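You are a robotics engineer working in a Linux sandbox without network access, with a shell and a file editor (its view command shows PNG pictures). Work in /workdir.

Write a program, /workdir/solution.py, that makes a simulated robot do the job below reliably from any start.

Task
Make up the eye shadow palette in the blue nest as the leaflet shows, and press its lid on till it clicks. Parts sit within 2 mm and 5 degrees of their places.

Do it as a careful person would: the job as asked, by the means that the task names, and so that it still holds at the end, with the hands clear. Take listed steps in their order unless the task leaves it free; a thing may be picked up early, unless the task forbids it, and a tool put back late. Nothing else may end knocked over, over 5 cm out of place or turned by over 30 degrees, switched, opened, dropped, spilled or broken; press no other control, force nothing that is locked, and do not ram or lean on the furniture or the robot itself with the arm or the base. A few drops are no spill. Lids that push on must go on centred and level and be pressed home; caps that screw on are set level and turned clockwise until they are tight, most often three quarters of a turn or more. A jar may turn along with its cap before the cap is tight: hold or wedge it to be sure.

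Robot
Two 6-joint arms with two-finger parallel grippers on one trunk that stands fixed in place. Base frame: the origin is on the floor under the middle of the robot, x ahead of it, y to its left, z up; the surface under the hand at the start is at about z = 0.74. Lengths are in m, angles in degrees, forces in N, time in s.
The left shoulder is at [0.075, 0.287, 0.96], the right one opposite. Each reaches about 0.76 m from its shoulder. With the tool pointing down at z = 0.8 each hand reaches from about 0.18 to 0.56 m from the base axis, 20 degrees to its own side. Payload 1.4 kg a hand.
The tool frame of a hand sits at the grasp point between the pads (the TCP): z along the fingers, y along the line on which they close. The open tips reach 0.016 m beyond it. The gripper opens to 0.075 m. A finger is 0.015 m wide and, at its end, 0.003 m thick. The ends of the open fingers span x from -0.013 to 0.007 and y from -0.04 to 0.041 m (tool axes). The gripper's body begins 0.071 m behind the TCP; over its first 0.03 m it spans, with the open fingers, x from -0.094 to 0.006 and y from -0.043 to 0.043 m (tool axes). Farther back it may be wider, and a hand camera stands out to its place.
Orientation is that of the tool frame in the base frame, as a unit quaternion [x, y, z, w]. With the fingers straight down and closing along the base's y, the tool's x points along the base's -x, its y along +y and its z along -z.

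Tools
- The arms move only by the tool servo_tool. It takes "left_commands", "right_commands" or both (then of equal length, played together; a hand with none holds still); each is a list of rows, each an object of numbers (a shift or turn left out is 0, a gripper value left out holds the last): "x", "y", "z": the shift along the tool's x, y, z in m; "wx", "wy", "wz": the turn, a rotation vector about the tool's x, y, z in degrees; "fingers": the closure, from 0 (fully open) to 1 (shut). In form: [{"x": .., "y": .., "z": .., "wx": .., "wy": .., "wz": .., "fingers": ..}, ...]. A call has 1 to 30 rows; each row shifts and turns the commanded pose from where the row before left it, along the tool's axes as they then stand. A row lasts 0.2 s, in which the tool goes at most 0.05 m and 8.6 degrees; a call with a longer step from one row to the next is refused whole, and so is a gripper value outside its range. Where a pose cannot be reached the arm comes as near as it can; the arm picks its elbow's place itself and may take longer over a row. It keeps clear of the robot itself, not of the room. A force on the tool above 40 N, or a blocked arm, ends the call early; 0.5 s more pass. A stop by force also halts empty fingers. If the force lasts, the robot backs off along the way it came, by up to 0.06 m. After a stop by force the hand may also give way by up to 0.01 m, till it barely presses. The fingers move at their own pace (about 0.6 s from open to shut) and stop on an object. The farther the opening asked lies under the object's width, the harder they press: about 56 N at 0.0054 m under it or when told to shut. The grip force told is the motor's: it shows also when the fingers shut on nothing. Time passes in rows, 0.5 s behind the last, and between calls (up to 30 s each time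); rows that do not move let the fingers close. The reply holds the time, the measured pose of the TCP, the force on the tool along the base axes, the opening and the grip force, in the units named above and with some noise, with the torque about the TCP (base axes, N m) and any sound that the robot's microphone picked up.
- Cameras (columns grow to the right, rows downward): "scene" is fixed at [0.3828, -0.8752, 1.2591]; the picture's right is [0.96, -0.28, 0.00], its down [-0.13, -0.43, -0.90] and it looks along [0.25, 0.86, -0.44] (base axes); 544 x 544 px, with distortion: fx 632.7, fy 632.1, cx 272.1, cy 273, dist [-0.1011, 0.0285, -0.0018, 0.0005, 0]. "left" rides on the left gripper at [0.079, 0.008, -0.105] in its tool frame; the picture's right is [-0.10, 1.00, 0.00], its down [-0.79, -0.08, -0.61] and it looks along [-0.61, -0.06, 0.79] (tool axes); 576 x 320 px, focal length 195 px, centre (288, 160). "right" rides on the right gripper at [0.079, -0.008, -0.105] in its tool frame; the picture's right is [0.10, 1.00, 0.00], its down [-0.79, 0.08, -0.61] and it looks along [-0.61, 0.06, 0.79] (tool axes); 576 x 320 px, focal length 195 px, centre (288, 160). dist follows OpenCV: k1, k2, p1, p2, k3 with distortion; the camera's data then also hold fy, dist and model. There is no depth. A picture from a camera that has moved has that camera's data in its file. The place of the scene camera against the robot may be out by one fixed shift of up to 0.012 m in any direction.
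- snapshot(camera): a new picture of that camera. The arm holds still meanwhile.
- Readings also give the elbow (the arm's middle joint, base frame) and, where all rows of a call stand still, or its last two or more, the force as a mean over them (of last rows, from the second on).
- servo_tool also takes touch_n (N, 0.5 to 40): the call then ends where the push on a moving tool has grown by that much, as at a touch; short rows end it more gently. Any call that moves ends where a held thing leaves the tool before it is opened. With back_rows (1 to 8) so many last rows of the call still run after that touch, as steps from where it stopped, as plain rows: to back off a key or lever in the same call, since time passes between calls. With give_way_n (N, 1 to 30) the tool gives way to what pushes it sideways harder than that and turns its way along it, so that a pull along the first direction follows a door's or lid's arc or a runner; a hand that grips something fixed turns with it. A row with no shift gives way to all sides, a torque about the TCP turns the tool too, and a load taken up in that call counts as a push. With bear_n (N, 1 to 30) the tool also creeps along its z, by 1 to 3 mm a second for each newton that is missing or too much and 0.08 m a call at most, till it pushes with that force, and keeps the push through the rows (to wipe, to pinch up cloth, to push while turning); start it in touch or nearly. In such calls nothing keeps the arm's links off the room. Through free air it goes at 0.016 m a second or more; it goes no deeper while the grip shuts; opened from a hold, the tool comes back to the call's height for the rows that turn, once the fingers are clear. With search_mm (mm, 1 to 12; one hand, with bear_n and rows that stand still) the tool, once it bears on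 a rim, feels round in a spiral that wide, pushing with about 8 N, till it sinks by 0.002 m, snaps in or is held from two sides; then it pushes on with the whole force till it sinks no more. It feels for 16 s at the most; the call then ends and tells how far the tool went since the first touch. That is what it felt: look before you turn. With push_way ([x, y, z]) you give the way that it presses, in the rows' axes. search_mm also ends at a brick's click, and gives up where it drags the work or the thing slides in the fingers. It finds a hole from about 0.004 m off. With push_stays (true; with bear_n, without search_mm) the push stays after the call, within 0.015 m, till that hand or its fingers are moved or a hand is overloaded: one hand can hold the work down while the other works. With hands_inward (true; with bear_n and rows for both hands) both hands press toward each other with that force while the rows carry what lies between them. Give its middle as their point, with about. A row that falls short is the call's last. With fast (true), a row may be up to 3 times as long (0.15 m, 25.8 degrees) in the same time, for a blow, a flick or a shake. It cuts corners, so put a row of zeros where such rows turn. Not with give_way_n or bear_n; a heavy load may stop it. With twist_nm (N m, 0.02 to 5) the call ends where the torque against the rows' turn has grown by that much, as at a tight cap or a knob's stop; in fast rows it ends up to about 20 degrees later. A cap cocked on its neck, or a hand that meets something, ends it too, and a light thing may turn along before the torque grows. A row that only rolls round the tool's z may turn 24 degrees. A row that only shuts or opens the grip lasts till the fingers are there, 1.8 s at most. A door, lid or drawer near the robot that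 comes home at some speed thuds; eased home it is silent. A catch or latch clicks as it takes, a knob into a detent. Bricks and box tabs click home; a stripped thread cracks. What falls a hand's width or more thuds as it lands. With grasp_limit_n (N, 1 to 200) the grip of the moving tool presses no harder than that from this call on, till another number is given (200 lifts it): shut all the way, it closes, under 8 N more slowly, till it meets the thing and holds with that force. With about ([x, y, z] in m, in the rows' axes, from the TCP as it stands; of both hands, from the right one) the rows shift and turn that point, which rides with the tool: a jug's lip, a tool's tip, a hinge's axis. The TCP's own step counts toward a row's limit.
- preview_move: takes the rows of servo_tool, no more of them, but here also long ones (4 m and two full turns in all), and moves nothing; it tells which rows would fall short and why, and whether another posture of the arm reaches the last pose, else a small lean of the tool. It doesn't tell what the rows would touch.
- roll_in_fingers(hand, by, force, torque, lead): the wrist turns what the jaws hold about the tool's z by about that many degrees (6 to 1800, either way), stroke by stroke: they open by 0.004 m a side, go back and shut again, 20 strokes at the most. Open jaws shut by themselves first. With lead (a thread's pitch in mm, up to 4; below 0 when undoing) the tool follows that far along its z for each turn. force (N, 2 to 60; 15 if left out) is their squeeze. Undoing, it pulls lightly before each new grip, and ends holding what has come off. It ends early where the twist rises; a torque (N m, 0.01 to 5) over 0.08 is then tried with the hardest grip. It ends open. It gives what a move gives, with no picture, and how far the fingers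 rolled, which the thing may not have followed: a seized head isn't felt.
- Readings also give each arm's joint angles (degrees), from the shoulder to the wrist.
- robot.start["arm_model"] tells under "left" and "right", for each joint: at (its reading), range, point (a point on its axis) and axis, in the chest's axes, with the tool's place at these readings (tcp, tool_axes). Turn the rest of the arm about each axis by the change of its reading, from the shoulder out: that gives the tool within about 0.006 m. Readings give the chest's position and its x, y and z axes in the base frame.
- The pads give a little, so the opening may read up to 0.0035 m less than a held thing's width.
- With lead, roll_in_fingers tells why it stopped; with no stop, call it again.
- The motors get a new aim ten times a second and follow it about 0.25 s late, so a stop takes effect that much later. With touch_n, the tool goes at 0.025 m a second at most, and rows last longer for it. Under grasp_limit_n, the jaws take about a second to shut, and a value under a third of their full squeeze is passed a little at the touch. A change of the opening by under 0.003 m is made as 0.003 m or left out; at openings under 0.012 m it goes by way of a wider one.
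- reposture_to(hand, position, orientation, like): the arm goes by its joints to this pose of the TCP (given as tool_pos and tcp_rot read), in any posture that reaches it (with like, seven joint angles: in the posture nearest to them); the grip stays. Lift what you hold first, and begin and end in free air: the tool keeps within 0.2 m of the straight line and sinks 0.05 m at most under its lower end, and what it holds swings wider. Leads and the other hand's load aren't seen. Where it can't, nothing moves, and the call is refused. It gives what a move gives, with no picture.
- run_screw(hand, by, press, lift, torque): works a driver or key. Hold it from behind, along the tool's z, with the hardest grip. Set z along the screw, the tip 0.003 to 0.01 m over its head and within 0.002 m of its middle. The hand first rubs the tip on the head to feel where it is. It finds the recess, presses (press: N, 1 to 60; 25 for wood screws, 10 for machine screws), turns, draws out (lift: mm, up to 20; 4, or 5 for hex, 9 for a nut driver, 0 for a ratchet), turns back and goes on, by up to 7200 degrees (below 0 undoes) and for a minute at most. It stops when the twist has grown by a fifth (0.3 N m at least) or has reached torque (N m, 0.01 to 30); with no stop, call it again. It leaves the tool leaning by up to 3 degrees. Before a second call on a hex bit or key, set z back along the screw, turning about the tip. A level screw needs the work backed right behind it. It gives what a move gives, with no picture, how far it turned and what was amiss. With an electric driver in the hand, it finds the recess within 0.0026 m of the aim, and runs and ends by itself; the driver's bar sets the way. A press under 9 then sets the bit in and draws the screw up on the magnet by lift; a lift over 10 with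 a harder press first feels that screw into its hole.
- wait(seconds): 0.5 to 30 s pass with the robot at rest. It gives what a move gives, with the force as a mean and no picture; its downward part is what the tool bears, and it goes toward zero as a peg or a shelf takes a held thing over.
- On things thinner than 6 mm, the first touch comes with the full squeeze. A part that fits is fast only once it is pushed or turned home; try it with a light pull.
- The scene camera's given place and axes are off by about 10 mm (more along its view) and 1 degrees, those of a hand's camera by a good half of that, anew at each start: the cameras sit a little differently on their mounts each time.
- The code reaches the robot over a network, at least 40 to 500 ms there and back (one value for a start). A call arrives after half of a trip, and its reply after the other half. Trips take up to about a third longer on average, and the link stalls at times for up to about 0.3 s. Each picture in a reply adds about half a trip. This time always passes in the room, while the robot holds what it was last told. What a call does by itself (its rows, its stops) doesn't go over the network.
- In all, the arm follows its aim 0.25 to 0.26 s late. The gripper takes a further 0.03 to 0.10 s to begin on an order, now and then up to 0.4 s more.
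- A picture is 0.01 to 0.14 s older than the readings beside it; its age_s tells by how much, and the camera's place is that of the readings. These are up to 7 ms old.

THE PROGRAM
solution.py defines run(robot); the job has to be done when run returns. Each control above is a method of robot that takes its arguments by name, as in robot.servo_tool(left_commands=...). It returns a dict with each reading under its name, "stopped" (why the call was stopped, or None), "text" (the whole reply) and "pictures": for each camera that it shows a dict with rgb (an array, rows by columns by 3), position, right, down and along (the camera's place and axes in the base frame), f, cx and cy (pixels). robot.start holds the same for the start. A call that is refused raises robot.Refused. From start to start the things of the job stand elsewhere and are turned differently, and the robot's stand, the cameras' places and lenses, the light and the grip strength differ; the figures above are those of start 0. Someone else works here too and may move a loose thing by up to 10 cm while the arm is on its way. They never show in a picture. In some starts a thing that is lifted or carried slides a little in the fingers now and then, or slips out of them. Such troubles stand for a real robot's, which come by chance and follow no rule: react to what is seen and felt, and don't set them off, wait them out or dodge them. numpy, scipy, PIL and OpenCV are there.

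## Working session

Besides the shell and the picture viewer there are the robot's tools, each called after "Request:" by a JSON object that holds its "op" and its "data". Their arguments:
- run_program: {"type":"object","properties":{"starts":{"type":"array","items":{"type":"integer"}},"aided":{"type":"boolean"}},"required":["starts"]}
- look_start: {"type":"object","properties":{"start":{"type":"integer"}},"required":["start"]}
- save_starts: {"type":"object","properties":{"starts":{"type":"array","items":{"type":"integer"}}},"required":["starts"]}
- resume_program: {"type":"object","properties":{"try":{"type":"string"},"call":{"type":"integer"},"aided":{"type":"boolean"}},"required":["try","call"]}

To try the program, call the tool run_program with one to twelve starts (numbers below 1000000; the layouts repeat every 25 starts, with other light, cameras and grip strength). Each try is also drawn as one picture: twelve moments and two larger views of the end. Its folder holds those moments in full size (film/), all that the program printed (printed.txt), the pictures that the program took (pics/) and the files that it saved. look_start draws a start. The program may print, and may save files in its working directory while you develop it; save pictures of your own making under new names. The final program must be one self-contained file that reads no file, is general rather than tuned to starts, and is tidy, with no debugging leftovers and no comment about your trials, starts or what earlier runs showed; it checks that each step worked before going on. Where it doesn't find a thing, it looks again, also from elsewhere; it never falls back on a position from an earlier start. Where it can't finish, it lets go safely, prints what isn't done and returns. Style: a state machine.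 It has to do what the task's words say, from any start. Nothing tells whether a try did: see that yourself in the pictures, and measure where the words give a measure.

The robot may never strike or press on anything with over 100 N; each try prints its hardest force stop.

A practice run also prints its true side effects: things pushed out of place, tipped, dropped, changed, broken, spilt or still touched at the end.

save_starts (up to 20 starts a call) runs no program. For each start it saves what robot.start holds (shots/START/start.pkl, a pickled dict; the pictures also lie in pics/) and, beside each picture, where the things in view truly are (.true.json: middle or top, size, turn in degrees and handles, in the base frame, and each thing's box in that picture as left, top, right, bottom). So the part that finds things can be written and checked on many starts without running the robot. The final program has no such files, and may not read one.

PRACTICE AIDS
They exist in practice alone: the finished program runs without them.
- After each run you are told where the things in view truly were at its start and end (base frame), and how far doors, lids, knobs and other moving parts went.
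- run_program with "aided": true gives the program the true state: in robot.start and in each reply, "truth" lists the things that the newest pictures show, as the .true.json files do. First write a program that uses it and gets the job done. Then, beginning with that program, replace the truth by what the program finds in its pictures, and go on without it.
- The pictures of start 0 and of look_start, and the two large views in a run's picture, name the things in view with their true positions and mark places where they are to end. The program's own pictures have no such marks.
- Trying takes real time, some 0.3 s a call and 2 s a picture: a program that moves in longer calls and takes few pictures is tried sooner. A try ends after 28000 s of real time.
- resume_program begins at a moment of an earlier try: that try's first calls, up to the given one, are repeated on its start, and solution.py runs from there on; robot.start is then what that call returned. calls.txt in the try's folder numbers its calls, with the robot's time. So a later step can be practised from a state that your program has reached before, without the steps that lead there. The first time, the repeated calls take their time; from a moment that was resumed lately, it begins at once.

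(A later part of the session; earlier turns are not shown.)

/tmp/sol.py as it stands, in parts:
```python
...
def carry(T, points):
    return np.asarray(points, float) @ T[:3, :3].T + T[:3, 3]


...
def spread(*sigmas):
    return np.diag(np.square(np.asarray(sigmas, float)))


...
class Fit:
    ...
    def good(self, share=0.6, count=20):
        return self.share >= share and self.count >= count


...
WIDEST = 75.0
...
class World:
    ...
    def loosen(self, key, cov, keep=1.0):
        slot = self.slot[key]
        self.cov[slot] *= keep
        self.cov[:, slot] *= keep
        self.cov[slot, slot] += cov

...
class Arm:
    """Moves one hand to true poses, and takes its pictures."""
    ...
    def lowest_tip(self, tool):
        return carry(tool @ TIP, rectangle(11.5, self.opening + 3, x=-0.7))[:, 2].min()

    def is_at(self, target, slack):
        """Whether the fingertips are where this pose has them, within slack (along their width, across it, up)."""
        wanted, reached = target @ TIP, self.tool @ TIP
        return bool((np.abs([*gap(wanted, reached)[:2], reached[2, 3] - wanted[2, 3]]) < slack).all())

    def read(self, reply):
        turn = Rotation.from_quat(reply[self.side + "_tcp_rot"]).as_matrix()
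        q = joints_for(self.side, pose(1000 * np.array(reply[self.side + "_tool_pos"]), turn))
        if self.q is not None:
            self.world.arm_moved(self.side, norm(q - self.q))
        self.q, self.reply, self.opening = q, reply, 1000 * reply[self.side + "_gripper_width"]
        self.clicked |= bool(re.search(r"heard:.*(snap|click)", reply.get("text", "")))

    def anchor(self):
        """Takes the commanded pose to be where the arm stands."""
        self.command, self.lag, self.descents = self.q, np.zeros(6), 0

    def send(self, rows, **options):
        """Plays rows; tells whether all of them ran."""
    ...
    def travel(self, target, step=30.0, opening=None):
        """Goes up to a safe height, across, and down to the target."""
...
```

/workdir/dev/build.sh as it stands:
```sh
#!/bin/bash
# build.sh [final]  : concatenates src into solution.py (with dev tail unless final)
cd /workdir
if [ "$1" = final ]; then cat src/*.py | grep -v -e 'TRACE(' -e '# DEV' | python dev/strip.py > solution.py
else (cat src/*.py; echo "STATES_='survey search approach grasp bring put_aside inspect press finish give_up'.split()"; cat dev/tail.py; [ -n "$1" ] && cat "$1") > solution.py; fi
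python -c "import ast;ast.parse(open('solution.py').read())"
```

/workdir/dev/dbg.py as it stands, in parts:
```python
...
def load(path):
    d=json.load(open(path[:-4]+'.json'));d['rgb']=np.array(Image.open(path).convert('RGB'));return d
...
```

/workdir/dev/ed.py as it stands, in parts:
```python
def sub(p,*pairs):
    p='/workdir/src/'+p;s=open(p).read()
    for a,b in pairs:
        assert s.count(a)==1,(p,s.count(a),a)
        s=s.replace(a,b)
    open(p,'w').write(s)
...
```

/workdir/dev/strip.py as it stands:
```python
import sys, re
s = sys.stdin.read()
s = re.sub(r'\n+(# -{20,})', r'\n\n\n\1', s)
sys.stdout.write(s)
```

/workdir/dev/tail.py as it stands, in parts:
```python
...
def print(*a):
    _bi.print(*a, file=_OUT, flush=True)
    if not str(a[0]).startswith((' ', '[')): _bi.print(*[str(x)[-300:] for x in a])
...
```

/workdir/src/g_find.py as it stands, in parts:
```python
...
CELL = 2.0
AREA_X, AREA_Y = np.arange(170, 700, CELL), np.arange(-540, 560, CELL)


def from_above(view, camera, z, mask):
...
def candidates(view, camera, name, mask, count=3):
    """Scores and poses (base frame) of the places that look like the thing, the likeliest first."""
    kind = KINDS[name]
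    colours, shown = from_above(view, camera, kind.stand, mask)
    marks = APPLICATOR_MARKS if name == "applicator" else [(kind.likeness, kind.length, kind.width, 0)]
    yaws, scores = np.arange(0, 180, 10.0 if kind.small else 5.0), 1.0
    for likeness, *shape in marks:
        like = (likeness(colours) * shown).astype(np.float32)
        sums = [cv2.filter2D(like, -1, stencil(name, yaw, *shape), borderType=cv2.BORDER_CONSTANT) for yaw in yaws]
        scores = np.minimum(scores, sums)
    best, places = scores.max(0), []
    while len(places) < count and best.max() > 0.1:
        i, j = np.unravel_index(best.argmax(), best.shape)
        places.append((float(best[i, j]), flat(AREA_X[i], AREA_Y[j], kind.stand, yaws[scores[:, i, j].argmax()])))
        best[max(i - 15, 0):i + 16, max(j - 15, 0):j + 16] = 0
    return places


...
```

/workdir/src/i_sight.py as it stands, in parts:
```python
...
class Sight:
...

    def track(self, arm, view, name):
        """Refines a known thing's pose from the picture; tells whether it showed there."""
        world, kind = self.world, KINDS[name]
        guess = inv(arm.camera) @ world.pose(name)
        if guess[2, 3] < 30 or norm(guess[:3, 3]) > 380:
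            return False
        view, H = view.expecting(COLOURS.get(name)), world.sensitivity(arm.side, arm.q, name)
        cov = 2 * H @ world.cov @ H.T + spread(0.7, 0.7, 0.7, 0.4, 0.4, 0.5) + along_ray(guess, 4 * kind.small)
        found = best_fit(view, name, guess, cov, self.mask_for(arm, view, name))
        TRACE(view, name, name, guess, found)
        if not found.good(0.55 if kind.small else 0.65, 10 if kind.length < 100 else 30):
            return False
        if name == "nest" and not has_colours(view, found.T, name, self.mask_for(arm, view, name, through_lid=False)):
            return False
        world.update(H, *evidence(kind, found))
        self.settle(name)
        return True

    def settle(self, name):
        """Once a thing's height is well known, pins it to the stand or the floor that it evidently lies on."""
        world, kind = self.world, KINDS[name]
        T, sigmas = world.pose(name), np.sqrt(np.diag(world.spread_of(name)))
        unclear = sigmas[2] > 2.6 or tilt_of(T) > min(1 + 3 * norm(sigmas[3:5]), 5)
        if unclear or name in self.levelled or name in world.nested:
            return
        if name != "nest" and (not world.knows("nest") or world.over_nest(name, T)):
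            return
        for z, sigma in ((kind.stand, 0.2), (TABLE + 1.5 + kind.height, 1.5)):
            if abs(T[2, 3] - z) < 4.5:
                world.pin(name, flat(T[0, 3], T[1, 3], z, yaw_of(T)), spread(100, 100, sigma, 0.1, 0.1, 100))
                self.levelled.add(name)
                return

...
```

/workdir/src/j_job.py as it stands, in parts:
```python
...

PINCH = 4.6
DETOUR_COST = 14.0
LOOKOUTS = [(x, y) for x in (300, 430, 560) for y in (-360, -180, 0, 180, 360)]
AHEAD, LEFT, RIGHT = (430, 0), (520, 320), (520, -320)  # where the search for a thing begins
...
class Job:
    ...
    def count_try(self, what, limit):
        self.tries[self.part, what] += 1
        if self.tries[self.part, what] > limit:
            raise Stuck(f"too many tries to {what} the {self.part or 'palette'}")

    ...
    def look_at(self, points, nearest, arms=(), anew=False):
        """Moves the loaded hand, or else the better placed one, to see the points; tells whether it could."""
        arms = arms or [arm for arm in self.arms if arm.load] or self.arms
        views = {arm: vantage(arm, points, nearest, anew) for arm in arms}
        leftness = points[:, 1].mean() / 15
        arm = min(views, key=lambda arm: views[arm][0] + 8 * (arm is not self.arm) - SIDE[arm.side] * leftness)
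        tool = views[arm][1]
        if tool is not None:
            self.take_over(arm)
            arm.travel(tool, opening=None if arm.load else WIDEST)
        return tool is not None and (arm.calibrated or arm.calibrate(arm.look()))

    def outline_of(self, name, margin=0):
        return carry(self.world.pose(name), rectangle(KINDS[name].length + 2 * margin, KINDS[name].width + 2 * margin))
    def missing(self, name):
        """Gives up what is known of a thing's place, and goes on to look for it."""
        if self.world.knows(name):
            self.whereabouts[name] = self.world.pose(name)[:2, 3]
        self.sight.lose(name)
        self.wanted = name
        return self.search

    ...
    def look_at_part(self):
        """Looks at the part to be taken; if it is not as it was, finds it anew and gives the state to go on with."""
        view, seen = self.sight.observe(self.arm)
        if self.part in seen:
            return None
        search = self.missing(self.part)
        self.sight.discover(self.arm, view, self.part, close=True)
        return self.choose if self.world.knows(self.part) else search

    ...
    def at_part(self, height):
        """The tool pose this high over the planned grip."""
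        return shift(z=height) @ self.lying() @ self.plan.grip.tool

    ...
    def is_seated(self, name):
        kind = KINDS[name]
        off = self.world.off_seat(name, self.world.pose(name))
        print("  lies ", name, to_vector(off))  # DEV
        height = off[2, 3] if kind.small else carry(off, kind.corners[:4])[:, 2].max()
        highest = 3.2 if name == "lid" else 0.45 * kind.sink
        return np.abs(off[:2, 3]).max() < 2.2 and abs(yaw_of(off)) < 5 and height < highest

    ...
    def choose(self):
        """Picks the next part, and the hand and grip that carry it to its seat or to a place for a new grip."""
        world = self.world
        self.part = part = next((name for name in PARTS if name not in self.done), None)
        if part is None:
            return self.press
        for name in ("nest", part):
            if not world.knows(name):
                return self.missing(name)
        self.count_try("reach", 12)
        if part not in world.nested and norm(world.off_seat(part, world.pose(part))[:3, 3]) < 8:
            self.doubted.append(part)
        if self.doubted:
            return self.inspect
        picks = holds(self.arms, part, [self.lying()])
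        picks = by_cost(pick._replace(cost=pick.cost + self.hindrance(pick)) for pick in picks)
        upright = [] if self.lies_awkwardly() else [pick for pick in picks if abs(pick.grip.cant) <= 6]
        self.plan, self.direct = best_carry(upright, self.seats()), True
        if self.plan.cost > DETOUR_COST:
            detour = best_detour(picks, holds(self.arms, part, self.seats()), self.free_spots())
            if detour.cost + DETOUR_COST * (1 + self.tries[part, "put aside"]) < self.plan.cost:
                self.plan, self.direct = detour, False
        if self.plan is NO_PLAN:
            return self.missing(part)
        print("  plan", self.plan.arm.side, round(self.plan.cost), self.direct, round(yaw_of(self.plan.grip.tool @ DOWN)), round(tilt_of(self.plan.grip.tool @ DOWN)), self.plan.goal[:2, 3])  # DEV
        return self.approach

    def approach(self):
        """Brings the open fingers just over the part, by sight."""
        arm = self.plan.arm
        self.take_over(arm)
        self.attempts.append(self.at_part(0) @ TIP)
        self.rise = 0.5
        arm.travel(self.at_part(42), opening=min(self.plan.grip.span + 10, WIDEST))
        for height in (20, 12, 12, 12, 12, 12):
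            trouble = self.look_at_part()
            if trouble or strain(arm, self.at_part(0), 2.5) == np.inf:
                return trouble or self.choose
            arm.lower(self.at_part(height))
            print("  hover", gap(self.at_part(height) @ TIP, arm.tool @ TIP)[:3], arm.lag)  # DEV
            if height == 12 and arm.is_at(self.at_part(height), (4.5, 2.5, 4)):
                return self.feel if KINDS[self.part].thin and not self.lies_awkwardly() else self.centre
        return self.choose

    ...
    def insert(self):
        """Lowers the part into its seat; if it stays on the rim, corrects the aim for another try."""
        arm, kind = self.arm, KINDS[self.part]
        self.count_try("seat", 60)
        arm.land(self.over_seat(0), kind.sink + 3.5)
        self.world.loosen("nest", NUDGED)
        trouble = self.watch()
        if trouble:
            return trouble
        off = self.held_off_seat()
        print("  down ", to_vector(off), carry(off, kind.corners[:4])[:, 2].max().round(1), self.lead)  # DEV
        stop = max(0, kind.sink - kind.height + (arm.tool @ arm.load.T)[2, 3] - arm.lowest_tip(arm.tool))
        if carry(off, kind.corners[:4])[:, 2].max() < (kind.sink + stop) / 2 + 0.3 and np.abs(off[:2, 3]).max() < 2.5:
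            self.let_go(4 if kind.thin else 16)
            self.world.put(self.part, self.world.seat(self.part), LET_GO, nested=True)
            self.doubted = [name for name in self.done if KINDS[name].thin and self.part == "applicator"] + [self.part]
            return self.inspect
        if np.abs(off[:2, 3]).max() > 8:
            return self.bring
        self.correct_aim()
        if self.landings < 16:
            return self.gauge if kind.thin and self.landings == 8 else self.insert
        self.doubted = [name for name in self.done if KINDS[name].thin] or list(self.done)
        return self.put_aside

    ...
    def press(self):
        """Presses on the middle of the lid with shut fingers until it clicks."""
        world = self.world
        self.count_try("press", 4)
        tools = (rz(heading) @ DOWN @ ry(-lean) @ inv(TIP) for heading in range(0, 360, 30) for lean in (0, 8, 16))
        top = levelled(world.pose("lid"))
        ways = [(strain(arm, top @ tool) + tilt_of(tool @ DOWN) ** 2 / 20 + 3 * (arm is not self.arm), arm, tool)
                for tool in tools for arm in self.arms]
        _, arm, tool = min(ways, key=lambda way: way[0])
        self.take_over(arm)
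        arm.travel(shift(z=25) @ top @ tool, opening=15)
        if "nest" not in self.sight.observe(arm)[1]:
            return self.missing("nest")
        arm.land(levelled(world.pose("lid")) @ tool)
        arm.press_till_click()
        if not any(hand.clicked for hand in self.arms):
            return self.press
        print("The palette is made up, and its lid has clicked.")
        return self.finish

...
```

View /tmp/a.png

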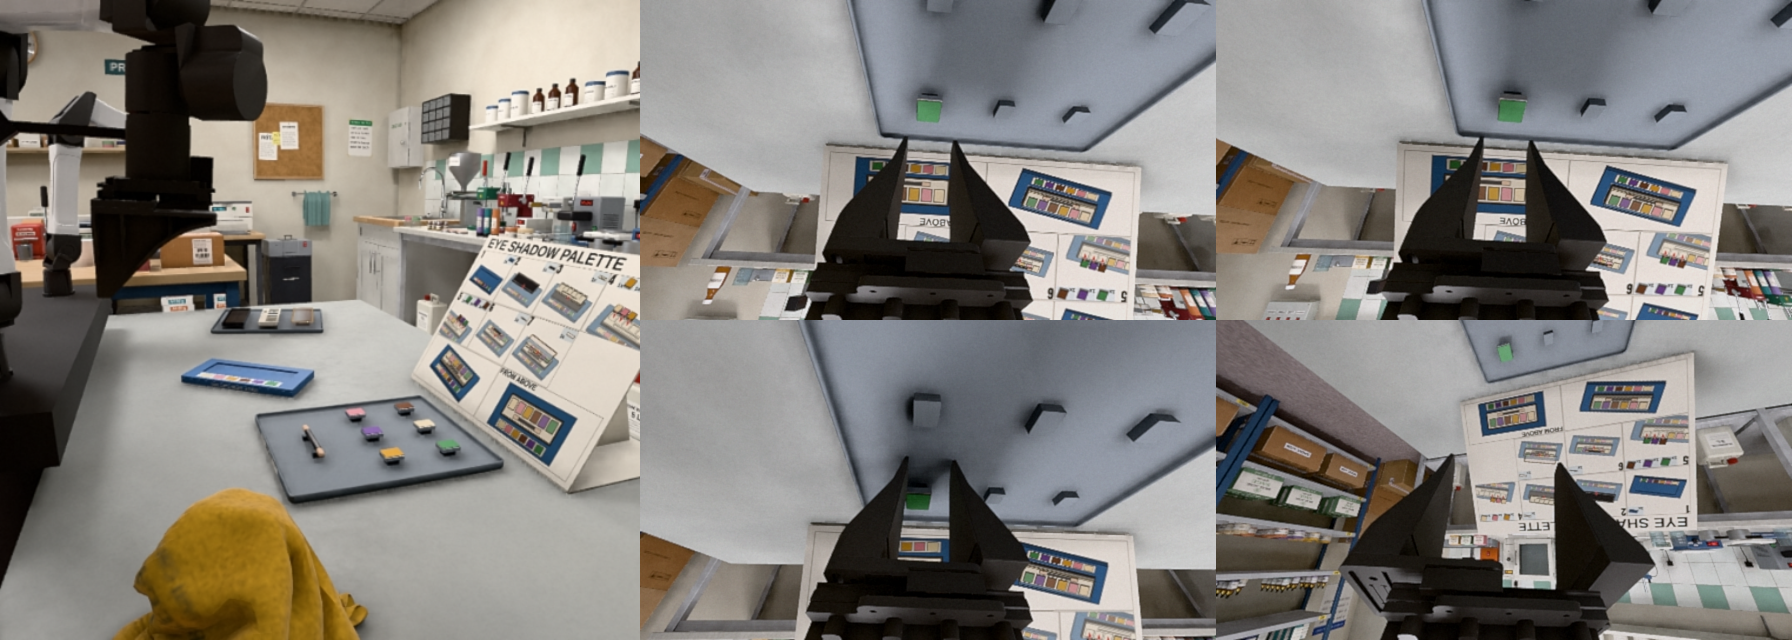

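```bash
cd /workdir && cp -r src dev/src_046 && python - <<'E'
exec(open('/workdir/dev/ed.py').read())
sub('g_find.py',
 ("np.arange(-540, 560, CELL)\n","np.arange(-540, 560, CELL)\nLEFTMOST = 490.0  # beyond this come the table's edge and the furniture beside it\n"),
 ("best, places = scores.max(0), []","best, places = scores.max(0) * (AREA_Y < LEFTMOST), []"))
sub('i_sight.py',
 ('''    def track(self, arm, view, name):
        """Refines a known thing's pose from the picture; tells whether it showed there."""
''','''    def track(self, arm, view, name, least=0.0):
        """Refines a known thing's pose from the picture; tells whether it showed there."""
'''),
 ("if not found.good(0.55 if kind.small else 0.65, 10","if not found.good(max(least, 0.55 if kind.small else 0.65), 10"),
 ('''    def settle(self, name):
''','''    def catch_up(self, arm, view, name):
        """Looks round about for a thing that did not show where it was expected; only a clear fit counts."""
        self.world.loosen(name, spread(7, 7, 0, 0, 0, 2))
        return self.track(arm, view, name, least=0.92)

    def settle(self, name):
'''))
sub('j_job.py',
 ("PINCH = 4.6\n","PINCH = 4.6\nCATCH = 2.0  # how far the lid stands proud until it is pressed\n"),
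 ("""            arm.travel(tool, opening=None if arm.load else WIDEST)
""","""            arm.travel(tool, opening=None if arm.load else WIDEST)
            if not arm.is_at(tool, ASTRAY):
                arm.anchor()
"""),
 ("DETOUR_COST = 14.0\n","ASTRAY = 25.0  # a hand that ends this far from its aim has not moved freely\nDETOUR_COST = 14.0\n"),
 ("""        if self.part in seen:
            return None
        search =""","""        if self.part in seen or self.sight.catch_up(self.arm, view, self.part):
            return None
        search ="""),
 ("""        for height in (20, 12, 12, 12, 12, 12):
""","""        if not arm.is_at(self.at_part(42), ASTRAY):
            return self.missing(self.part)
        for height in (20, 12, 12, 12, 12, 12):
"""),
 ('self.count_try("reach", 12)','self.count_try("reach", 16)'),
 ("""        stop = max(0, kind.sink - kind.height + (arm.tool @ arm.load.T)[2, 3] - arm.lowest_tip(arm.tool))
        if carry(off, kind.corners[:4])[:, 2].max() < (kind.sink + stop) / 2 + 0.3 and np.abs(off[:2, 3]).max() < 2.5:
""","""        on_fingers = kind.sink - kind.height + (arm.tool @ arm.load.T)[2, 3] - arm.lowest_tip(arm.tool)
        stop = max(on_fingers, CATCH if self.part == "lid" else 0)
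        if carry(off, kind.corners[:4])[:, 2].max() < (kind.sink + stop) / 2 + 0.3 and np.abs(off[:2, 3]).max() < 2.5:
"""),
 ("""        highest = 3.2 if name == "lid" else 0.45 * kind.sink
""","""        highest = CATCH + 1.3 if name == "lid" else 0.45 * kind.sink
"""),
 ("""        if not any(hand.clicked for hand in self.arms):
            return self.press
""","""        if not any(hand.clicked for hand in self.arms):
            self.doubted = ["lid"]
            return self.inspect
"""))
E
dev/build.sh && echo built; grep -n "def take_over" -A9 src/j_job.py
```

```text
built
34:    def take_over(self, arm):
35-        """Parks the other hand, so that this one has the table to itself."""
36-        for other in self.arms:
37-            park = flat(290, SIDE[other.side] * 380, 950, 0) @ DOWN
38-            if other is not arm and norm((other.tool - park)[:3, 3]) > 60:
39-                other.travel(park, step=45)
40-        self.arm = arm
41-
42-    def look_at(self, points, nearest, arms=(), anew=False):
43-        """Moves the loaded hand, or else the better placed one, to see the points; tells whether it could."""
```

```bash
cd /workdir && cat > dev/nopress.py <<'E'

# ---- dev: the first press is left out, to practise what follows a missing click
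_press = Arm.press_till_click
_SKIP = [1]
def _p(self):
    if _SKIP:
        _SKIP.pop(); print('  (press skipped)'); self.send([{"z": -0.005}] * 7 + [{}, {}]); self.anchor(); return
    _press(self)
Arm.press_till_click = _p
E
dev/build.sh dev/nopress.py && echo built
```

```text
built
```

Request:
{"op": "run_program", "data": {"starts": [131,134,137,125,119,120,121,122,124], "aided": true}}

```text
start 131: the program ran to its end; ended at 841 s after 453 calls; force stops 0; side effects: none; picture: runs/047_start131/film.png
truly, at the start (base frame, m): palette nest middle [0.432, -0.075, 0.748], turned -37.0 degrees; palette case middle [0.485, 0.386, 0.757], turned -106.0 degrees; palette insert middle [0.569, 0.362, 0.757], turned -106.0 degrees; eye shadow pan middle [0.633, -0.311, 0.756], turned -91.0 degrees; eye shadow pan middle [0.631, -0.379, 0.756], turned -91.0 degrees; eye shadow pan middle [0.629, -0.447, 0.756], turned -91.0 degrees; eye shadow pan middle [0.553, -0.309, 0.756], turned -91.0 degrees; eye shadow pan middle [0.551, -0.377, 0.756], turned -91.0 degrees; eye shadow pan middle [0.549, -0.445, 0.756], turned -91.0 degrees; shadow applicator middle [0.466, -0.375, 0.756], turned -91.0 degrees; palette lid middle [0.653, 0.337, 0.757], turned -106.0 degrees; yellow t-shirt middle [0.31, -0.686, 0.775], its own corners (two of the hem, then the upper outer ends) [[0.305, -0.767, 0.742], [0.287, -0.691, 0.741], [0.408, -0.67, 0.741], [0.237, -0.747, 0.743]], the middle of its top edge [0.362, -0.594, 0.742], 17% lying open; gift box middle [0.19, 0.74, 0.885], turned 0.0 degrees; first palette tray middle [0.569, 0.362, 0.75], turned -106.0 degrees; second palette tray middle [0.546, -0.377, 0.746], turned -91.0 degrees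; small parcel middle [0.4, 0.8, 0.9], turned 0.0 degrees
truly, at the end (base frame, m): palette nest middle [0.432, -0.075, 0.748], turned -37.0 degrees; palette case middle [0.437, -0.068, 0.757], turned 143.0 degrees; palette insert middle [0.437, -0.068, 0.761], turned -37.0 degrees; eye shadow pan middle [0.452, -0.071, 0.765], turned -37.0 degrees; eye shadow pan middle [0.389, -0.024, 0.765], turned -38.0 degrees; eye shadow pan middle [0.493, -0.101, 0.765], turned -37.0 degrees; eye shadow pan middle [0.411, -0.039, 0.765], turned 143.0 degrees; eye shadow pan middle [0.472, -0.086, 0.765], turned 143.0 degrees; eye shadow pan middle [0.431, -0.054, 0.765], turned -37.0 degrees; shadow applicator middle [0.429, -0.081, 0.765], turned 143.0 degrees; palette lid middle [0.437, -0.068, 0.767], turned -37.0 degrees; second palette tray middle [0.546, -0.377, 0.746], turned -91.0 degrees; first palette tray middle [0.569, 0.362, 0.75], turned -106.0 degrees; yellow t-shirt middle [0.31, -0.686, 0.775], its own corners (two of the hem, then the upper outer ends) [[0.305, -0.767, 0.742], [0.287, -0.691, 0.741], [0.408, -0.67, 0.741], [0.237, -0.747, 0.743]], the middle of its top edge [0.362, -0.594, 0.742], 17% lying open; gift box middle [0.19, 0.74, 0.885], turned 0.0 degrees; small parcel middle [0.4, 0.8, 0.9], turned 0.0 degrees
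truly, parts that move: gift box lid turns from 0 (shut) to 115 (open) degrees: 110 at the start, 110 to 110 on the way, 110 at the end
The palette is made up, and its lid has clicked.

start 134: the program ran to its end; ended at 779 s after 394 calls; force stops 0; side effects: none; picture: runs/047_start134/film.png
truly, at the start (base frame, m): palette nest middle [0.472, -0.095, 0.748], turned 131.0 degrees; palette case middle [0.407, 0.196, 0.757], turned -74.0 degrees; palette insert middle [0.492, 0.22, 0.757], turned -74.0 degrees; eye shadow pan middle [0.632, -0.296, 0.756], turned -93.0 degrees; eye shadow pan middle [0.628, -0.364, 0.756], turned -93.0 degrees; eye shadow pan middle [0.624, -0.432, 0.756], turned -93.0 degrees; eye shadow pan middle [0.552, -0.292, 0.756], turned -93.0 degrees; eye shadow pan middle [0.548, -0.36, 0.756], turned -93.0 degrees; eye shadow pan middle [0.544, -0.427, 0.756], turned -93.0 degrees; shadow applicator middle [0.463, -0.354, 0.756], turned -93.0 degrees; palette lid middle [0.577, 0.244, 0.757], turned -74.0 degrees; yellow t-shirt middle [0.31, -0.736, 0.775], its own corners (two of the hem, then the upper outer ends) [[0.305, -0.817, 0.742], [0.287, -0.741, 0.741], [0.408, -0.72, 0.741], [0.237, -0.797, 0.743]], the middle of its top edge [0.362, -0.644, 0.742], 17% lying open; first palette tray middle [0.492, 0.22, 0.75], turned -74.0 degrees; second palette tray middle [0.543, -0.359, 0.746], turned -93.0 degrees
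truly, at the end (base frame, m): palette nest middle [0.472, -0.096, 0.748], turned 131.0 degrees; palette case middle [0.467, -0.101, 0.757], turned -49.0 degrees; palette insert middle [0.467, -0.101, 0.761], turned 131.0 degrees; eye shadow pan middle [0.452, -0.096, 0.765], turned -49.0 degrees; eye shadow pan middle [0.503, -0.155, 0.765], turned -49.0 degrees; eye shadow pan middle [0.419, -0.057, 0.765], turned -49.0 degrees; eye shadow pan middle [0.486, -0.135, 0.765], turned 131.0 degrees; eye shadow pan middle [0.436, -0.076, 0.765], turned -49.0 degrees; eye shadow pan middle [0.469, -0.116, 0.765], turned -49.0 degrees; shadow applicator middle [0.477, -0.09, 0.766], turned -49.0 degrees; palette lid middle [0.467, -0.101, 0.767], turned -49.0 degrees; first palette tray middle [0.492, 0.22, 0.75], turned -74.0 degrees; second palette tray middle [0.543, -0.359, 0.746], turned -93.0 degrees; gift box middle [0.19, 0.69, 0.885], turned 0.0 degrees; yellow t-shirt middle [0.31, -0.736, 0.775], its own corners (two of the hem, then the upper outer ends) [[0.305, -0.817, 0.742], [0.287, -0.741, 0.741], [0.408, -0.72, 0.741], [0.237, -0.797, 0.743]], the middle of its top edge [0.362, -0.644, 0.742], 17% lying open; gift box lid middle [0.19, 0.767, 0.977], turned to 110.0 degrees (shut 0.0, open 115.0)
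truly, parts that move: gift box lid turns from 0 (shut) to 115 (open) degrees: 110 at the start, 110 to 110 on the way, 110 at the end
The palette is made up, and its lid has clicked.

start 137: the program ran to its end; ended at 925 s after 445 calls; force stops 0; side effects: none; picture: runs/047_start137/film.png
truly, at the start (base frame, m): palette nest middle [0.451, -0.094, 0.748], turned 67.0 degrees; palette case middle [0.48, 0.265, 0.757], turned -112.0 degrees; palette insert middle [0.562, 0.231, 0.757], turned -112.0 degrees; eye shadow pan middle [0.6, -0.334, 0.756], turned -84.0 degrees; eye shadow pan middle [0.607, -0.402, 0.756], turned -84.0 degrees; eye shadow pan middle [0.615, -0.469, 0.756], turned -84.0 degrees; eye shadow pan middle [0.52, -0.343, 0.756], turned -84.0 degrees; eye shadow pan middle [0.528, -0.41, 0.756], turned -84.0 degrees; eye shadow pan middle [0.535, -0.478, 0.756], turned -84.0 degrees; shadow applicator middle [0.443, -0.42, 0.756], turned -84.0 degrees; palette lid middle [0.643, 0.198, 0.757], turned -112.0 degrees; gift box middle [0.19, 0.69, 0.885], turned 0.0 degrees; yellow t-shirt middle [0.31, -0.736, 0.775], its own corners (two of the hem, then the upper outer ends) [[0.305, -0.817, 0.742], [0.287, -0.741, 0.741], [0.408, -0.72, 0.741], [0.237, -0.797, 0.743]], the middle of its top edge [0.362, -0.644, 0.742], 17% lying open; small parcel middle [0.4, 0.75, 0.9], turned 0.0 degrees; gift box lid middle [0.19, 0.767, 0.977], turned to 110.0 degrees (shut 0.0, open 115.0); first palette tray middle [0.562, 0.231, 0.75], turned -112.0 degrees
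truly, at the end (base frame, m): palette nest middle [0.452, -0.095, 0.748], turned 67.0 degrees; palette case middle [0.445, -0.092, 0.757], turned -113.0 degrees; palette insert middle [0.444, -0.093, 0.761], turned 67.0 degrees; eye shadow pan middle [0.443, -0.078, 0.765], turned -114.0 degrees; eye shadow pan middle [0.412, -0.15, 0.765], turned -113.0 degrees; eye shadow pan middle [0.463, -0.03, 0.765], turned -113.0 degrees; eye shadow pan middle [0.423, -0.126, 0.765], turned -113.0 degrees; eye shadow pan middle [0.454, -0.055, 0.766], turned 67.0 degrees; eye shadow pan middle [0.433, -0.102, 0.766], turned 66.0 degrees; shadow applicator middle [0.458, -0.1, 0.765], turned 67.0 degrees; palette lid middle [0.445, -0.092, 0.767], turned -113.0 degrees; second palette tray middle [0.523, -0.411, 0.746], turned -84.0 degrees; gift box middle [0.19, 0.69, 0.885], turned 0.0 degrees; first palette tray middle [0.562, 0.231, 0.75], turned -112.0 degrees; small parcel middle [0.4, 0.75, 0.9], turned 0.0 degrees; yellow t-shirt middle [0.31, -0.736, 0.775], its own corners (two of the hem, then the upper outer ends) [[0.305, -0.817, 0.742], [0.287, -0.741, 0.741], [0.408, -0.72, 0.741], [0.237, -0.797, 0.743]], the middle of its top edge [0.362, -0.644, 0.742], 17% lying open
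truly, parts that move: gift box lid turns from 0 (shut) to 115 (open) degrees: 110 at the start, 110 to 110 on the way, 110 at the end
The palette is made up, and its lid has clicked.

start 125: the program ran to its end; ended at 682 s after 365 calls; force stops 0; side effects: none; picture: runs/047_start125/film.png
truly, at the start (base frame, m): palette nest middle [0.453, 0.017, 0.748], turned 25.0 degrees; palette case middle [0.41, 0.376, 0.757], turned -88.0 degrees; palette insert middle [0.498, 0.379, 0.757], turned -88.0 degrees; eye shadow pan middle [0.64, -0.218, 0.756], turned -92.0 degrees; eye shadow pan middle [0.638, -0.286, 0.756], turned -92.0 degrees; eye shadow pan middle [0.636, -0.354, 0.756], turned -92.0 degrees; eye shadow pan middle [0.56, -0.216, 0.756], turned -92.0 degrees; eye shadow pan middle [0.558, -0.284, 0.756], turned -92.0 degrees; eye shadow pan middle [0.556, -0.352, 0.756], turned -92.0 degrees; shadow applicator middle [0.473, -0.281, 0.756], turned -92.0 degrees; palette lid middle [0.586, 0.383, 0.757], turned -88.0 degrees; yellow t-shirt middle [0.31, -0.586, 0.775], its own corners (two of the hem, then the upper outer ends) [[0.305, -0.667, 0.742], [0.287, -0.591, 0.741], [0.408, -0.57, 0.741], [0.237, -0.647, 0.743]], the middle of its top edge [0.362, -0.494, 0.742], 17% lying open; first palette tray middle [0.498, 0.379, 0.75], turned -88.0 degrees; second palette tray middle [0.553, -0.284, 0.746], turned -92.0 degrees
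truly, at the end (base frame, m): palette nest middle [0.453, 0.017, 0.748], turned 25.0 degrees; palette case middle [0.45, 0.024, 0.757], turned -155.0 degrees; palette insert middle [0.45, 0.024, 0.761], turned 25.0 degrees; eye shadow pan middle [0.459, 0.036, 0.765], turned 25.0 degrees; eye shadow pan middle [0.389, 0.003, 0.765], turned 25.0 degrees; eye shadow pan middle [0.506, 0.058, 0.765], turned 26.0 degrees; eye shadow pan middle [0.413, 0.014, 0.765], turned -155.0 degrees; eye shadow pan middle [0.483, 0.047, 0.765], turned -154.0 degrees; eye shadow pan middle [0.435, 0.025, 0.765], turned -155.0 degrees; shadow applicator middle [0.457, 0.01, 0.765], turned -154.0 degrees; palette lid middle [0.45, 0.024, 0.767], turned 25.0 degrees; yellow t-shirt middle [0.31, -0.586, 0.775], its own corners (two of the hem, then the upper outer ends) [[0.305, -0.667, 0.742], [0.287, -0.591, 0.741], [0.408, -0.57, 0.741], [0.237, -0.647, 0.743]], the middle of its top edge [0.362, -0.494, 0.742], 17% lying open; first palette tray middle [0.498, 0.379, 0.75], turned -88.0 degrees; second palette tray middle [0.553, -0.284, 0.746], turned -92.0 degrees
The palette is made up, and its lid has clicked.

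start 119: the program ran to its end; ended at 790 s after 352 calls; force stops 0; side effects: none; picture: runs/047_start119/film.png
truly, at the start (base frame, m): palette nest middle [0.413, 0.055, 0.748], turned -165.0 degrees; palette case middle [0.469, 0.462, 0.757], turned -115.0 degrees; palette insert middle [0.548, 0.425, 0.757], turned -115.0 degrees; eye shadow pan middle [0.608, -0.203, 0.756], turned -86.0 degrees; eye shadow pan middle [0.613, -0.271, 0.756], turned -86.0 degrees; eye shadow pan middle [0.618, -0.339, 0.756], turned -86.0 degrees; eye shadow pan middle [0.528, -0.209, 0.756], turned -86.0 degrees; eye shadow pan middle [0.533, -0.277, 0.756], turned -86.0 degrees; eye shadow pan middle [0.538, -0.345, 0.756], turned -86.0 degrees; shadow applicator middle [0.448, -0.283, 0.756], turned -86.0 degrees; palette lid middle [0.628, 0.388, 0.757], turned -115.0 degrees; yellow t-shirt middle [0.31, -0.636, 0.775], its own corners (two of the hem, then the upper outer ends) [[0.305, -0.717, 0.742], [0.287, -0.641, 0.741], [0.408, -0.62, 0.741], [0.237, -0.697, 0.743]], the middle of its top edge [0.362, -0.544, 0.742], 17% lying open; gift box middle [0.19, 0.79, 0.885], turned 0.0 degrees; first palette tray middle [0.548, 0.425, 0.75], turned -115.0 degrees; gift box lid middle [0.19, 0.867, 0.977], turned to 110.0 degrees (shut 0.0, open 115.0); second palette tray middle [0.528, -0.277, 0.746], turned -86.0 degrees
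truly, at the end (base frame, m): palette nest middle [0.413, 0.055, 0.748], turned -165.0 degrees; palette case middle [0.416, 0.047, 0.757], turned -165.0 degrees; palette insert middle [0.417, 0.047, 0.761], turned -165.0 degrees; eye shadow pan middle [0.406, 0.036, 0.765], turned 15.0 degrees; eye shadow pan middle [0.481, 0.058, 0.765], turned 15.0 degrees; eye shadow pan middle [0.355, 0.023, 0.765], turned 15.0 degrees; eye shadow pan middle [0.456, 0.051, 0.765], turned 16.0 degrees; eye shadow pan middle [0.381, 0.03, 0.765], turned -165.0 degrees; eye shadow pan middle [0.431, 0.043, 0.765], turned -164.0 degrees; shadow applicator middle [0.412, 0.061, 0.765], turned -165.0 degrees; palette lid middle [0.416, 0.047, 0.767], turned -165.0 degrees; yellow t-shirt middle [0.31, -0.636, 0.775], its own corners (two of the hem, then the upper outer ends) [[0.305, -0.717, 0.742], [0.287, -0.641, 0.741], [0.408, -0.62, 0.741], [0.237, -0.697, 0.743]], the middle of its top edge [0.362, -0.544, 0.742], 17% lying open; second palette tray middle [0.528, -0.277, 0.746], turned -86.0 degrees; first palette tray middle [0.548, 0.425, 0.75], turned -115.0 degrees; gift box middle [0.19, 0.79, 0.885], turned 0.0 degrees
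truly, parts that move: gift box lid turns from 0 (shut) to 115 (open) degrees: 110 at the start, 110 to 110 on the way, 110 at the end
The palette is made up, and its lid has clicked.

start 120: the program ran to its end; ended at 738 s after 338 calls; force stops 0; side effects: none; picture: runs/047_start120/film.png
truly, at the start (base frame, m): palette nest middle [0.421, -0.058, 0.748], turned 23.0 degrees; palette case middle [0.458, 0.232, 0.757], turned -76.0 degrees; palette insert middle [0.543, 0.253, 0.757], turned -76.0 degrees; eye shadow pan middle [0.577, -0.351, 0.756], turned -89.0 degrees; eye shadow pan middle [0.578, -0.419, 0.756], turned -89.0 degrees; eye shadow pan middle [0.578, -0.487, 0.756], turned -89.0 degrees; eye shadow pan middle [0.497, -0.352, 0.756], turned -89.0 degrees; eye shadow pan middle [0.498, -0.42, 0.756], turned -89.0 degrees; eye shadow pan middle [0.498, -0.488, 0.756], turned -89.0 degrees; shadow applicator middle [0.413, -0.421, 0.756], turned -89.0 degrees; palette lid middle [0.629, 0.274, 0.757], turned -76.0 degrees; yellow t-shirt middle [0.31, -0.786, 0.775], its own corners (two of the hem, then the upper outer ends) [[0.305, -0.867, 0.742], [0.287, -0.791, 0.741], [0.408, -0.77, 0.741], [0.237, -0.847, 0.743]], the middle of its top edge [0.362, -0.694, 0.742], 17% lying open; second palette tray middle [0.493, -0.42, 0.746], turned -89.0 degrees; first palette tray middle [0.543, 0.253, 0.75], turned -76.0 degrees
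truly, at the end (base frame, m): palette nest middle [0.421, -0.058, 0.748], turned 23.0 degrees; palette case middle [0.419, -0.051, 0.757], turned 23.0 degrees; palette insert middle [0.419, -0.051, 0.761], turned 23.0 degrees; eye shadow pan middle [0.428, -0.04, 0.765], turned -157.0 degrees; eye shadow pan middle [0.356, -0.069, 0.765], turned -158.0 degrees; eye shadow pan middle [0.476, -0.019, 0.765], turned 23.0 degrees; eye shadow pan middle [0.38, -0.06, 0.765], turned -157.0 degrees; eye shadow pan middle [0.452, -0.03, 0.765], turned -157.0 degrees; eye shadow pan middle [0.404, -0.05, 0.765], turned 23.0 degrees; shadow applicator middle [0.425, -0.066, 0.765], turned -157.0 degrees; palette lid middle [0.419, -0.051, 0.767], turned -157.0 degrees; second palette tray middle [0.493, -0.42, 0.746], turned -89.0 degrees; small parcel middle [0.4, 0.7, 0.9], turned 0.0 degrees; gift box lid middle [0.19, 0.717, 0.977], turned to 110.0 degrees (shut 0.0, open 115.0); first palette tray middle [0.543, 0.253, 0.75], turned -76.0 degrees; yellow t-shirt middle [0.31, -0.786, 0.775], its own corners (two of the hem, then the upper outer ends) [[0.305, -0.867, 0.742], [0.287, -0.791, 0.741], [0.408, -0.77, 0.741], [0.237, -0.847, 0.743]], the middle of its top edge [0.362, -0.694, 0.742], 17% lying open
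truly, parts that move: gift box lid turns from 0 (shut) to 115 (open) degrees: 110 at the start, 110 to 110 on the way, 110 at the end
The palette is made up, and its lid has clicked.

start 121: the program ran to its end; ended at 796 s after 397 calls; force stops 0; side effects: none; picture: runs/047_start121/film.png
truly, at the start (base frame, m): palette nest middle [0.431, 0.01, 0.748], turned 27.0 degrees; palette case middle [0.419, 0.34, 0.757], turned -86.0 degrees; palette insert middle [0.506, 0.346, 0.757], turned -86.0 degrees; eye shadow pan middle [0.615, -0.286, 0.756], turned -112.0 degrees; eye shadow pan middle [0.589, -0.349, 0.756], turned -112.0 degrees; eye shadow pan middle [0.564, -0.412, 0.756], turned -112.0 degrees; eye shadow pan middle [0.541, -0.256, 0.756], turned -112.0 degrees; eye shadow pan middle [0.515, -0.319, 0.756], turned -112.0 degrees; eye shadow pan middle [0.49, -0.382, 0.756], turned -112.0 degrees; shadow applicator middle [0.437, -0.287, 0.756], turned -112.0 degrees; palette lid middle [0.594, 0.352, 0.757], turned -86.0 degrees; yellow t-shirt middle [0.31, -0.686, 0.775], its own corners (two of the hem, then the upper outer ends) [[0.305, -0.767, 0.742], [0.287, -0.691, 0.741], [0.408, -0.67, 0.741], [0.237, -0.747, 0.743]], the middle of its top edge [0.362, -0.594, 0.742], 17% lying open; second palette tray middle [0.511, -0.317, 0.746], turned -112.0 degrees; first palette tray middle [0.506, 0.346, 0.75], turned -86.0 degrees
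truly, at the end (base frame, m): palette nest middle [0.431, 0.01, 0.748], turned 27.0 degrees; palette case middle [0.428, 0.017, 0.757], turned -153.0 degrees; palette insert middle [0.428, 0.017, 0.761], turned 26.0 degrees; eye shadow pan middle [0.437, 0.029, 0.765], turned 26.0 degrees; eye shadow pan middle [0.368, -0.006, 0.765], turned 26.0 degrees; eye shadow pan middle [0.484, 0.052, 0.765], turned -154.0 degrees; eye shadow pan middle [0.391, 0.005, 0.765], turned -154.0 degrees; eye shadow pan middle [0.46, 0.04, 0.765], turned -154.0 degrees; eye shadow pan middle [0.414, 0.017, 0.765], turned -154.0 degrees; shadow applicator middle [0.436, 0.003, 0.765], turned -153.0 degrees; palette lid middle [0.428, 0.017, 0.767], turned 27.0 degrees; second palette tray middle [0.511, -0.317, 0.746], turned -112.0 degrees; first palette tray middle [0.506, 0.346, 0.75], turned -86.0 degrees; yellow t-shirt middle [0.31, -0.686, 0.775], its own corners (two of the hem, then the upper outer ends) [[0.305, -0.767, 0.742], [0.287, -0.691, 0.741], [0.408, -0.67, 0.741], [0.237, -0.747, 0.743]], the middle of its top edge [0.362, -0.594, 0.742], 17% lying open; gift box middle [0.19, 0.74, 0.885], turned 0.0 degrees; small parcel middle [0.4, 0.8, 0.9], turned 0.0 degrees
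truly, parts that move: gift box lid turns from 0 (shut) to 115 (open) degrees: 110 at the start, 110 to 110 on the way, 110 at the end
The palette is made up, and its lid has clicked.

start 122: the program ran to its end; ended at 683 s after 344 calls; force stops 0; side effects: none; picture: runs/047_start122/film.png
truly, at the start (base frame, m): palette nest middle [0.384, -0.03, 0.748], turned -1.0 degrees; palette case middle [0.431, 0.206, 0.757], turned -91.0 degrees; palette insert middle [0.519, 0.204, 0.757], turned -91.0 degrees; eye shadow pan middle [0.61, -0.289, 0.756], turned -96.0 degrees; eye shadow pan middle [0.604, -0.357, 0.756], turned -96.0 degrees; eye shadow pan middle [0.597, -0.425, 0.756], turned -96.0 degrees; eye shadow pan middle [0.531, -0.282, 0.756], turned -96.0 degrees; eye shadow pan middle [0.524, -0.349, 0.756], turned -96.0 degrees; eye shadow pan middle [0.517, -0.417, 0.756], turned -96.0 degrees; shadow applicator middle [0.439, -0.341, 0.756], turned -96.0 degrees; palette lid middle [0.607, 0.202, 0.757], turned -91.0 degrees; first palette tray middle [0.519, 0.204, 0.75], turned -91.0 degrees; yellow t-shirt middle [0.31, -0.736, 0.775], its own corners (two of the hem, then the upper outer ends) [[0.305, -0.817, 0.742], [0.287, -0.741, 0.741], [0.408, -0.72, 0.741], [0.237, -0.797, 0.743]], the middle of its top edge [0.362, -0.644, 0.742], 17% lying open; second palette tray middle [0.519, -0.349, 0.746], turned -96.0 degrees
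truly, at the end (base frame, m): palette nest middle [0.384, -0.03, 0.748], turned -1.0 degrees; palette case middle [0.384, -0.023, 0.757], turned 179.0 degrees; palette insert middle [0.385, -0.023, 0.761], turned -1.0 degrees; eye shadow pan middle [0.397, -0.017, 0.765], turned -1.0 degrees; eye shadow pan middle [0.32, -0.015, 0.765], turned -2.0 degrees; eye shadow pan middle [0.449, -0.017, 0.765], turned -1.0 degrees; eye shadow pan middle [0.346, -0.016, 0.765], turned 179.0 degrees; eye shadow pan middle [0.423, -0.016, 0.765], turned 179.0 degrees; eye shadow pan middle [0.372, -0.016, 0.765], turned 179.0 degrees; shadow applicator middle [0.385, -0.039, 0.765], turned 179.0 degrees; palette lid middle [0.384, -0.023, 0.767], turned 179.0 degrees; second palette tray middle [0.519, -0.349, 0.746], turned -96.0 degrees; gift box middle [0.19, 0.69, 0.885], turned 0.0 degrees; first palette tray middle [0.519, 0.204, 0.75], turned -91.0 degrees; small parcel middle [0.4, 0.75, 0.9], turned 0.0 degrees; yellow t-shirt middle [0.31, -0.736, 0.775], its own corners (two of the hem, then the upper outer ends) [[0.305, -0.817, 0.742], [0.287, -0.741, 0.741], [0.408, -0.72, 0.741], [0.237, -0.797, 0.743]], the middle of its top edge [0.362, -0.644, 0.742], 17% lying open
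The palette is made up, and its lid has clicked.

start 124: the program ran to its end; ended at 861 s after 364 calls; force stops 0; side effects: none; picture: runs/047_start124/film.png
truly, at the start (base frame, m): palette nest middle [0.395, 0.053, 0.748], turned -24.0 degrees; palette case middle [0.48, 0.39, 0.757], turned -111.0 degrees; palette insert middle [0.563, 0.358, 0.757], turned -111.0 degrees; eye shadow pan middle [0.584, -0.229, 0.756], turned -96.0 degrees; eye shadow pan middle [0.577, -0.297, 0.756], turned -96.0 degrees; eye shadow pan middle [0.57, -0.364, 0.756], turned -96.0 degrees; eye shadow pan middle [0.505, -0.221, 0.756], turned -96.0 degrees; eye shadow pan middle [0.498, -0.289, 0.756], turned -96.0 degrees; eye shadow pan middle [0.491, -0.356, 0.756], turned -96.0 degrees; shadow applicator middle [0.413, -0.28, 0.756], turned -96.0 degrees; palette lid middle [0.645, 0.327, 0.757], turned -111.0 degrees; yellow t-shirt middle [0.31, -0.686, 0.775], its own corners (two of the hem, then the upper outer ends) [[0.305, -0.767, 0.742], [0.287, -0.691, 0.741], [0.408, -0.67, 0.741], [0.237, -0.747, 0.743]], the middle of its top edge [0.362, -0.594, 0.742], 17% lying open; second palette tray middle [0.493, -0.288, 0.746], turned -96.0 degrees; first palette tray middle [0.563, 0.358, 0.75], turned -111.0 degrees
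truly, at the end (base frame, m): palette nest middle [0.395, 0.053, 0.748], turned -24.0 degrees; palette case middle [0.399, 0.059, 0.757], turned 156.0 degrees; palette insert middle [0.399, 0.059, 0.761], turned -25.0 degrees; eye shadow pan middle [0.413, 0.06, 0.765], turned 156.0 degrees; eye shadow pan middle [0.343, 0.092, 0.765], turned 155.0 degrees; eye shadow pan middle [0.461, 0.039, 0.765], turned -25.0 degrees; eye shadow pan middle [0.366, 0.081, 0.765], turned 155.0 degrees; eye shadow pan middle [0.437, 0.048, 0.765], turned -25.0 degrees; eye shadow pan middle [0.39, 0.071, 0.765], turned -25.0 degrees; shadow applicator middle [0.392, 0.044, 0.765], turned 155.0 degrees; palette lid middle [0.399, 0.059, 0.767], turned 156.0 degrees; second palette tray middle [0.493, -0.288, 0.746], turned -96.0 degrees; first palette tray middle [0.563, 0.358, 0.75], turned -111.0 degrees; yellow t-shirt middle [0.31, -0.686, 0.775], its own corners (two of the hem, then the upper outer ends) [[0.305, -0.767, 0.742], [0.287, -0.691, 0.741], [0.408, -0.67, 0.741], [0.237, -0.747, 0.743]], the middle of its top edge [0.362, -0.594, 0.742], 17% lying open; gift box middle [0.19, 0.74, 0.885], turned 0.0 degrees; small parcel middle [0.4, 0.8, 0.9], turned 0.0 degrees
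truly, parts that move: gift box lid turns from 0 (shut) to 115 (open) degrees: 110 at the start, 110 to 110 on the way, 110 at the end
The palette is made up, and its lid has clicked.
```

```bash
cd /workdir; python dev/stat.py 047 | grep -v "made up" | cut -c1-170; for s in 131 137; do tail -14 runs/047_start$s/dev.txt | cut -c1-90; done
```

```text
047_start119 None:S4 case: inse:S1 crea:o3 pink:o2d2 gold:o2g2d5 brow:o2d2 purp: gree:o2g2d9 appl:S1d2 lid:o2 None:p2
047_start120 None:S4 case:o2 inse: crea:d2 pink:S1o3g2 gold:o2d2 brow:o2d2 purp:d4 gree:o2d4 appl:S1 lid:d2 None:p2
047_start121 None:S4 case:o2 inse:S1 crea:o4g2 pink:o2d4 gold:S1d4 brow:o3 purp:o4g3d2 gree:o3g2 appl:S1d3 lid:A3o2g2P1d2 None:p2
047_start122 None:S4 case: inse:S1 crea:o5 pink: gold:d2 brow:d4 purp: gree:o8d2 appl:S1 lid:o4 None:p2
047_start124 None:S3 case: inse:A2o3g2P1 crea:d2 pink:o2d2 gold:d3 brow:o4 purp:S1o3g2d2 gree:o4 appl:S1o2 lid:o6 None:p2
047_start125 None:S3 case: inse:S1o2 crea:o3 pink:o2d3 gold:o3g2d3 brow:o2d2 purp:d2 gree:A2o2g2P1d2 appl:d2 lid:o2 None:p2
047_start131 None:S3 case:d3 inse:S1A2o8g2P1 crea:o5g2d2 pink:d2 gold:o6g2d2 brow:d2 purp: gree:o6g2d2 appl:S1 lid:A2o9g2P1 None:p2
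047_start134 None:S3 case:o2 inse:S1A2o4g2P1 crea:o2 pink: gold:o4g4 brow:o4d2 purp:d2 gree:o3g2 appl:S1o2g2 lid:o2d3 None:p2
047_start137 None:S4 case:S1A3o3g2d6I2 inse:S1o4g2 crea:o2 pink:d2 gold:o3g2 brow: purp:o2 gree:o2 appl:S1 lid:A4o20g2P1 None:p2
  in hand [ 0.   0.1 -1.7  0.   0.1  0.1]
  down  [ 0.3  0.3  1.8 -0.2  0.4  0.2] 2.5 [0. 0. 0.]
[inspect lid c438 p173]
  lies  lid [ 0.3  0.3  2.3 -0.2  0.2  0.1]
  lies  lid [ 0.3  0.3  2.3 -0.2  0.2  0.1]
[press None c439 p174]
  (press skipped)
[inspect None c443 p175]
  lies  lid [ 0.6  0.1  1.4 -0.3  0.1  0. ]
  lies  lid [ 0.6  0.1  1.4 -0.3  0.1  0. ]
[press None c446 p177]
   SOUND 450 heard: snap
The palette is made up, and its lid has clicked.
[finish None c452 p178]
  in hand [ 0.1 -0.1 -0.3 -0.5  0.1  0.1]
  down  [-0.5 -0.3  1.6  0.2  0.7  0.1] 2.8 [0. 0. 0.]
[inspect lid c429 p168]
  lies  lid [-0.4 -0.9  1.7  0.6  0.2  0.1]
  lies  lid [-0.4 -0.9  1.7  0.6  0.2  0.1]
[press None c430 p169]
  (press skipped)
[inspect None c434 p170]
  lies  lid [ 0.  -0.8  1.   0.2  0.2  0.2]
  lies  lid [ 0.  -0.8  1.   0.2  0.2  0.2]
[press None c437 p172]
   SOUND 441 heard: snap
The palette is made up, and its lid has clicked.
[finish None c444 p173]
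```

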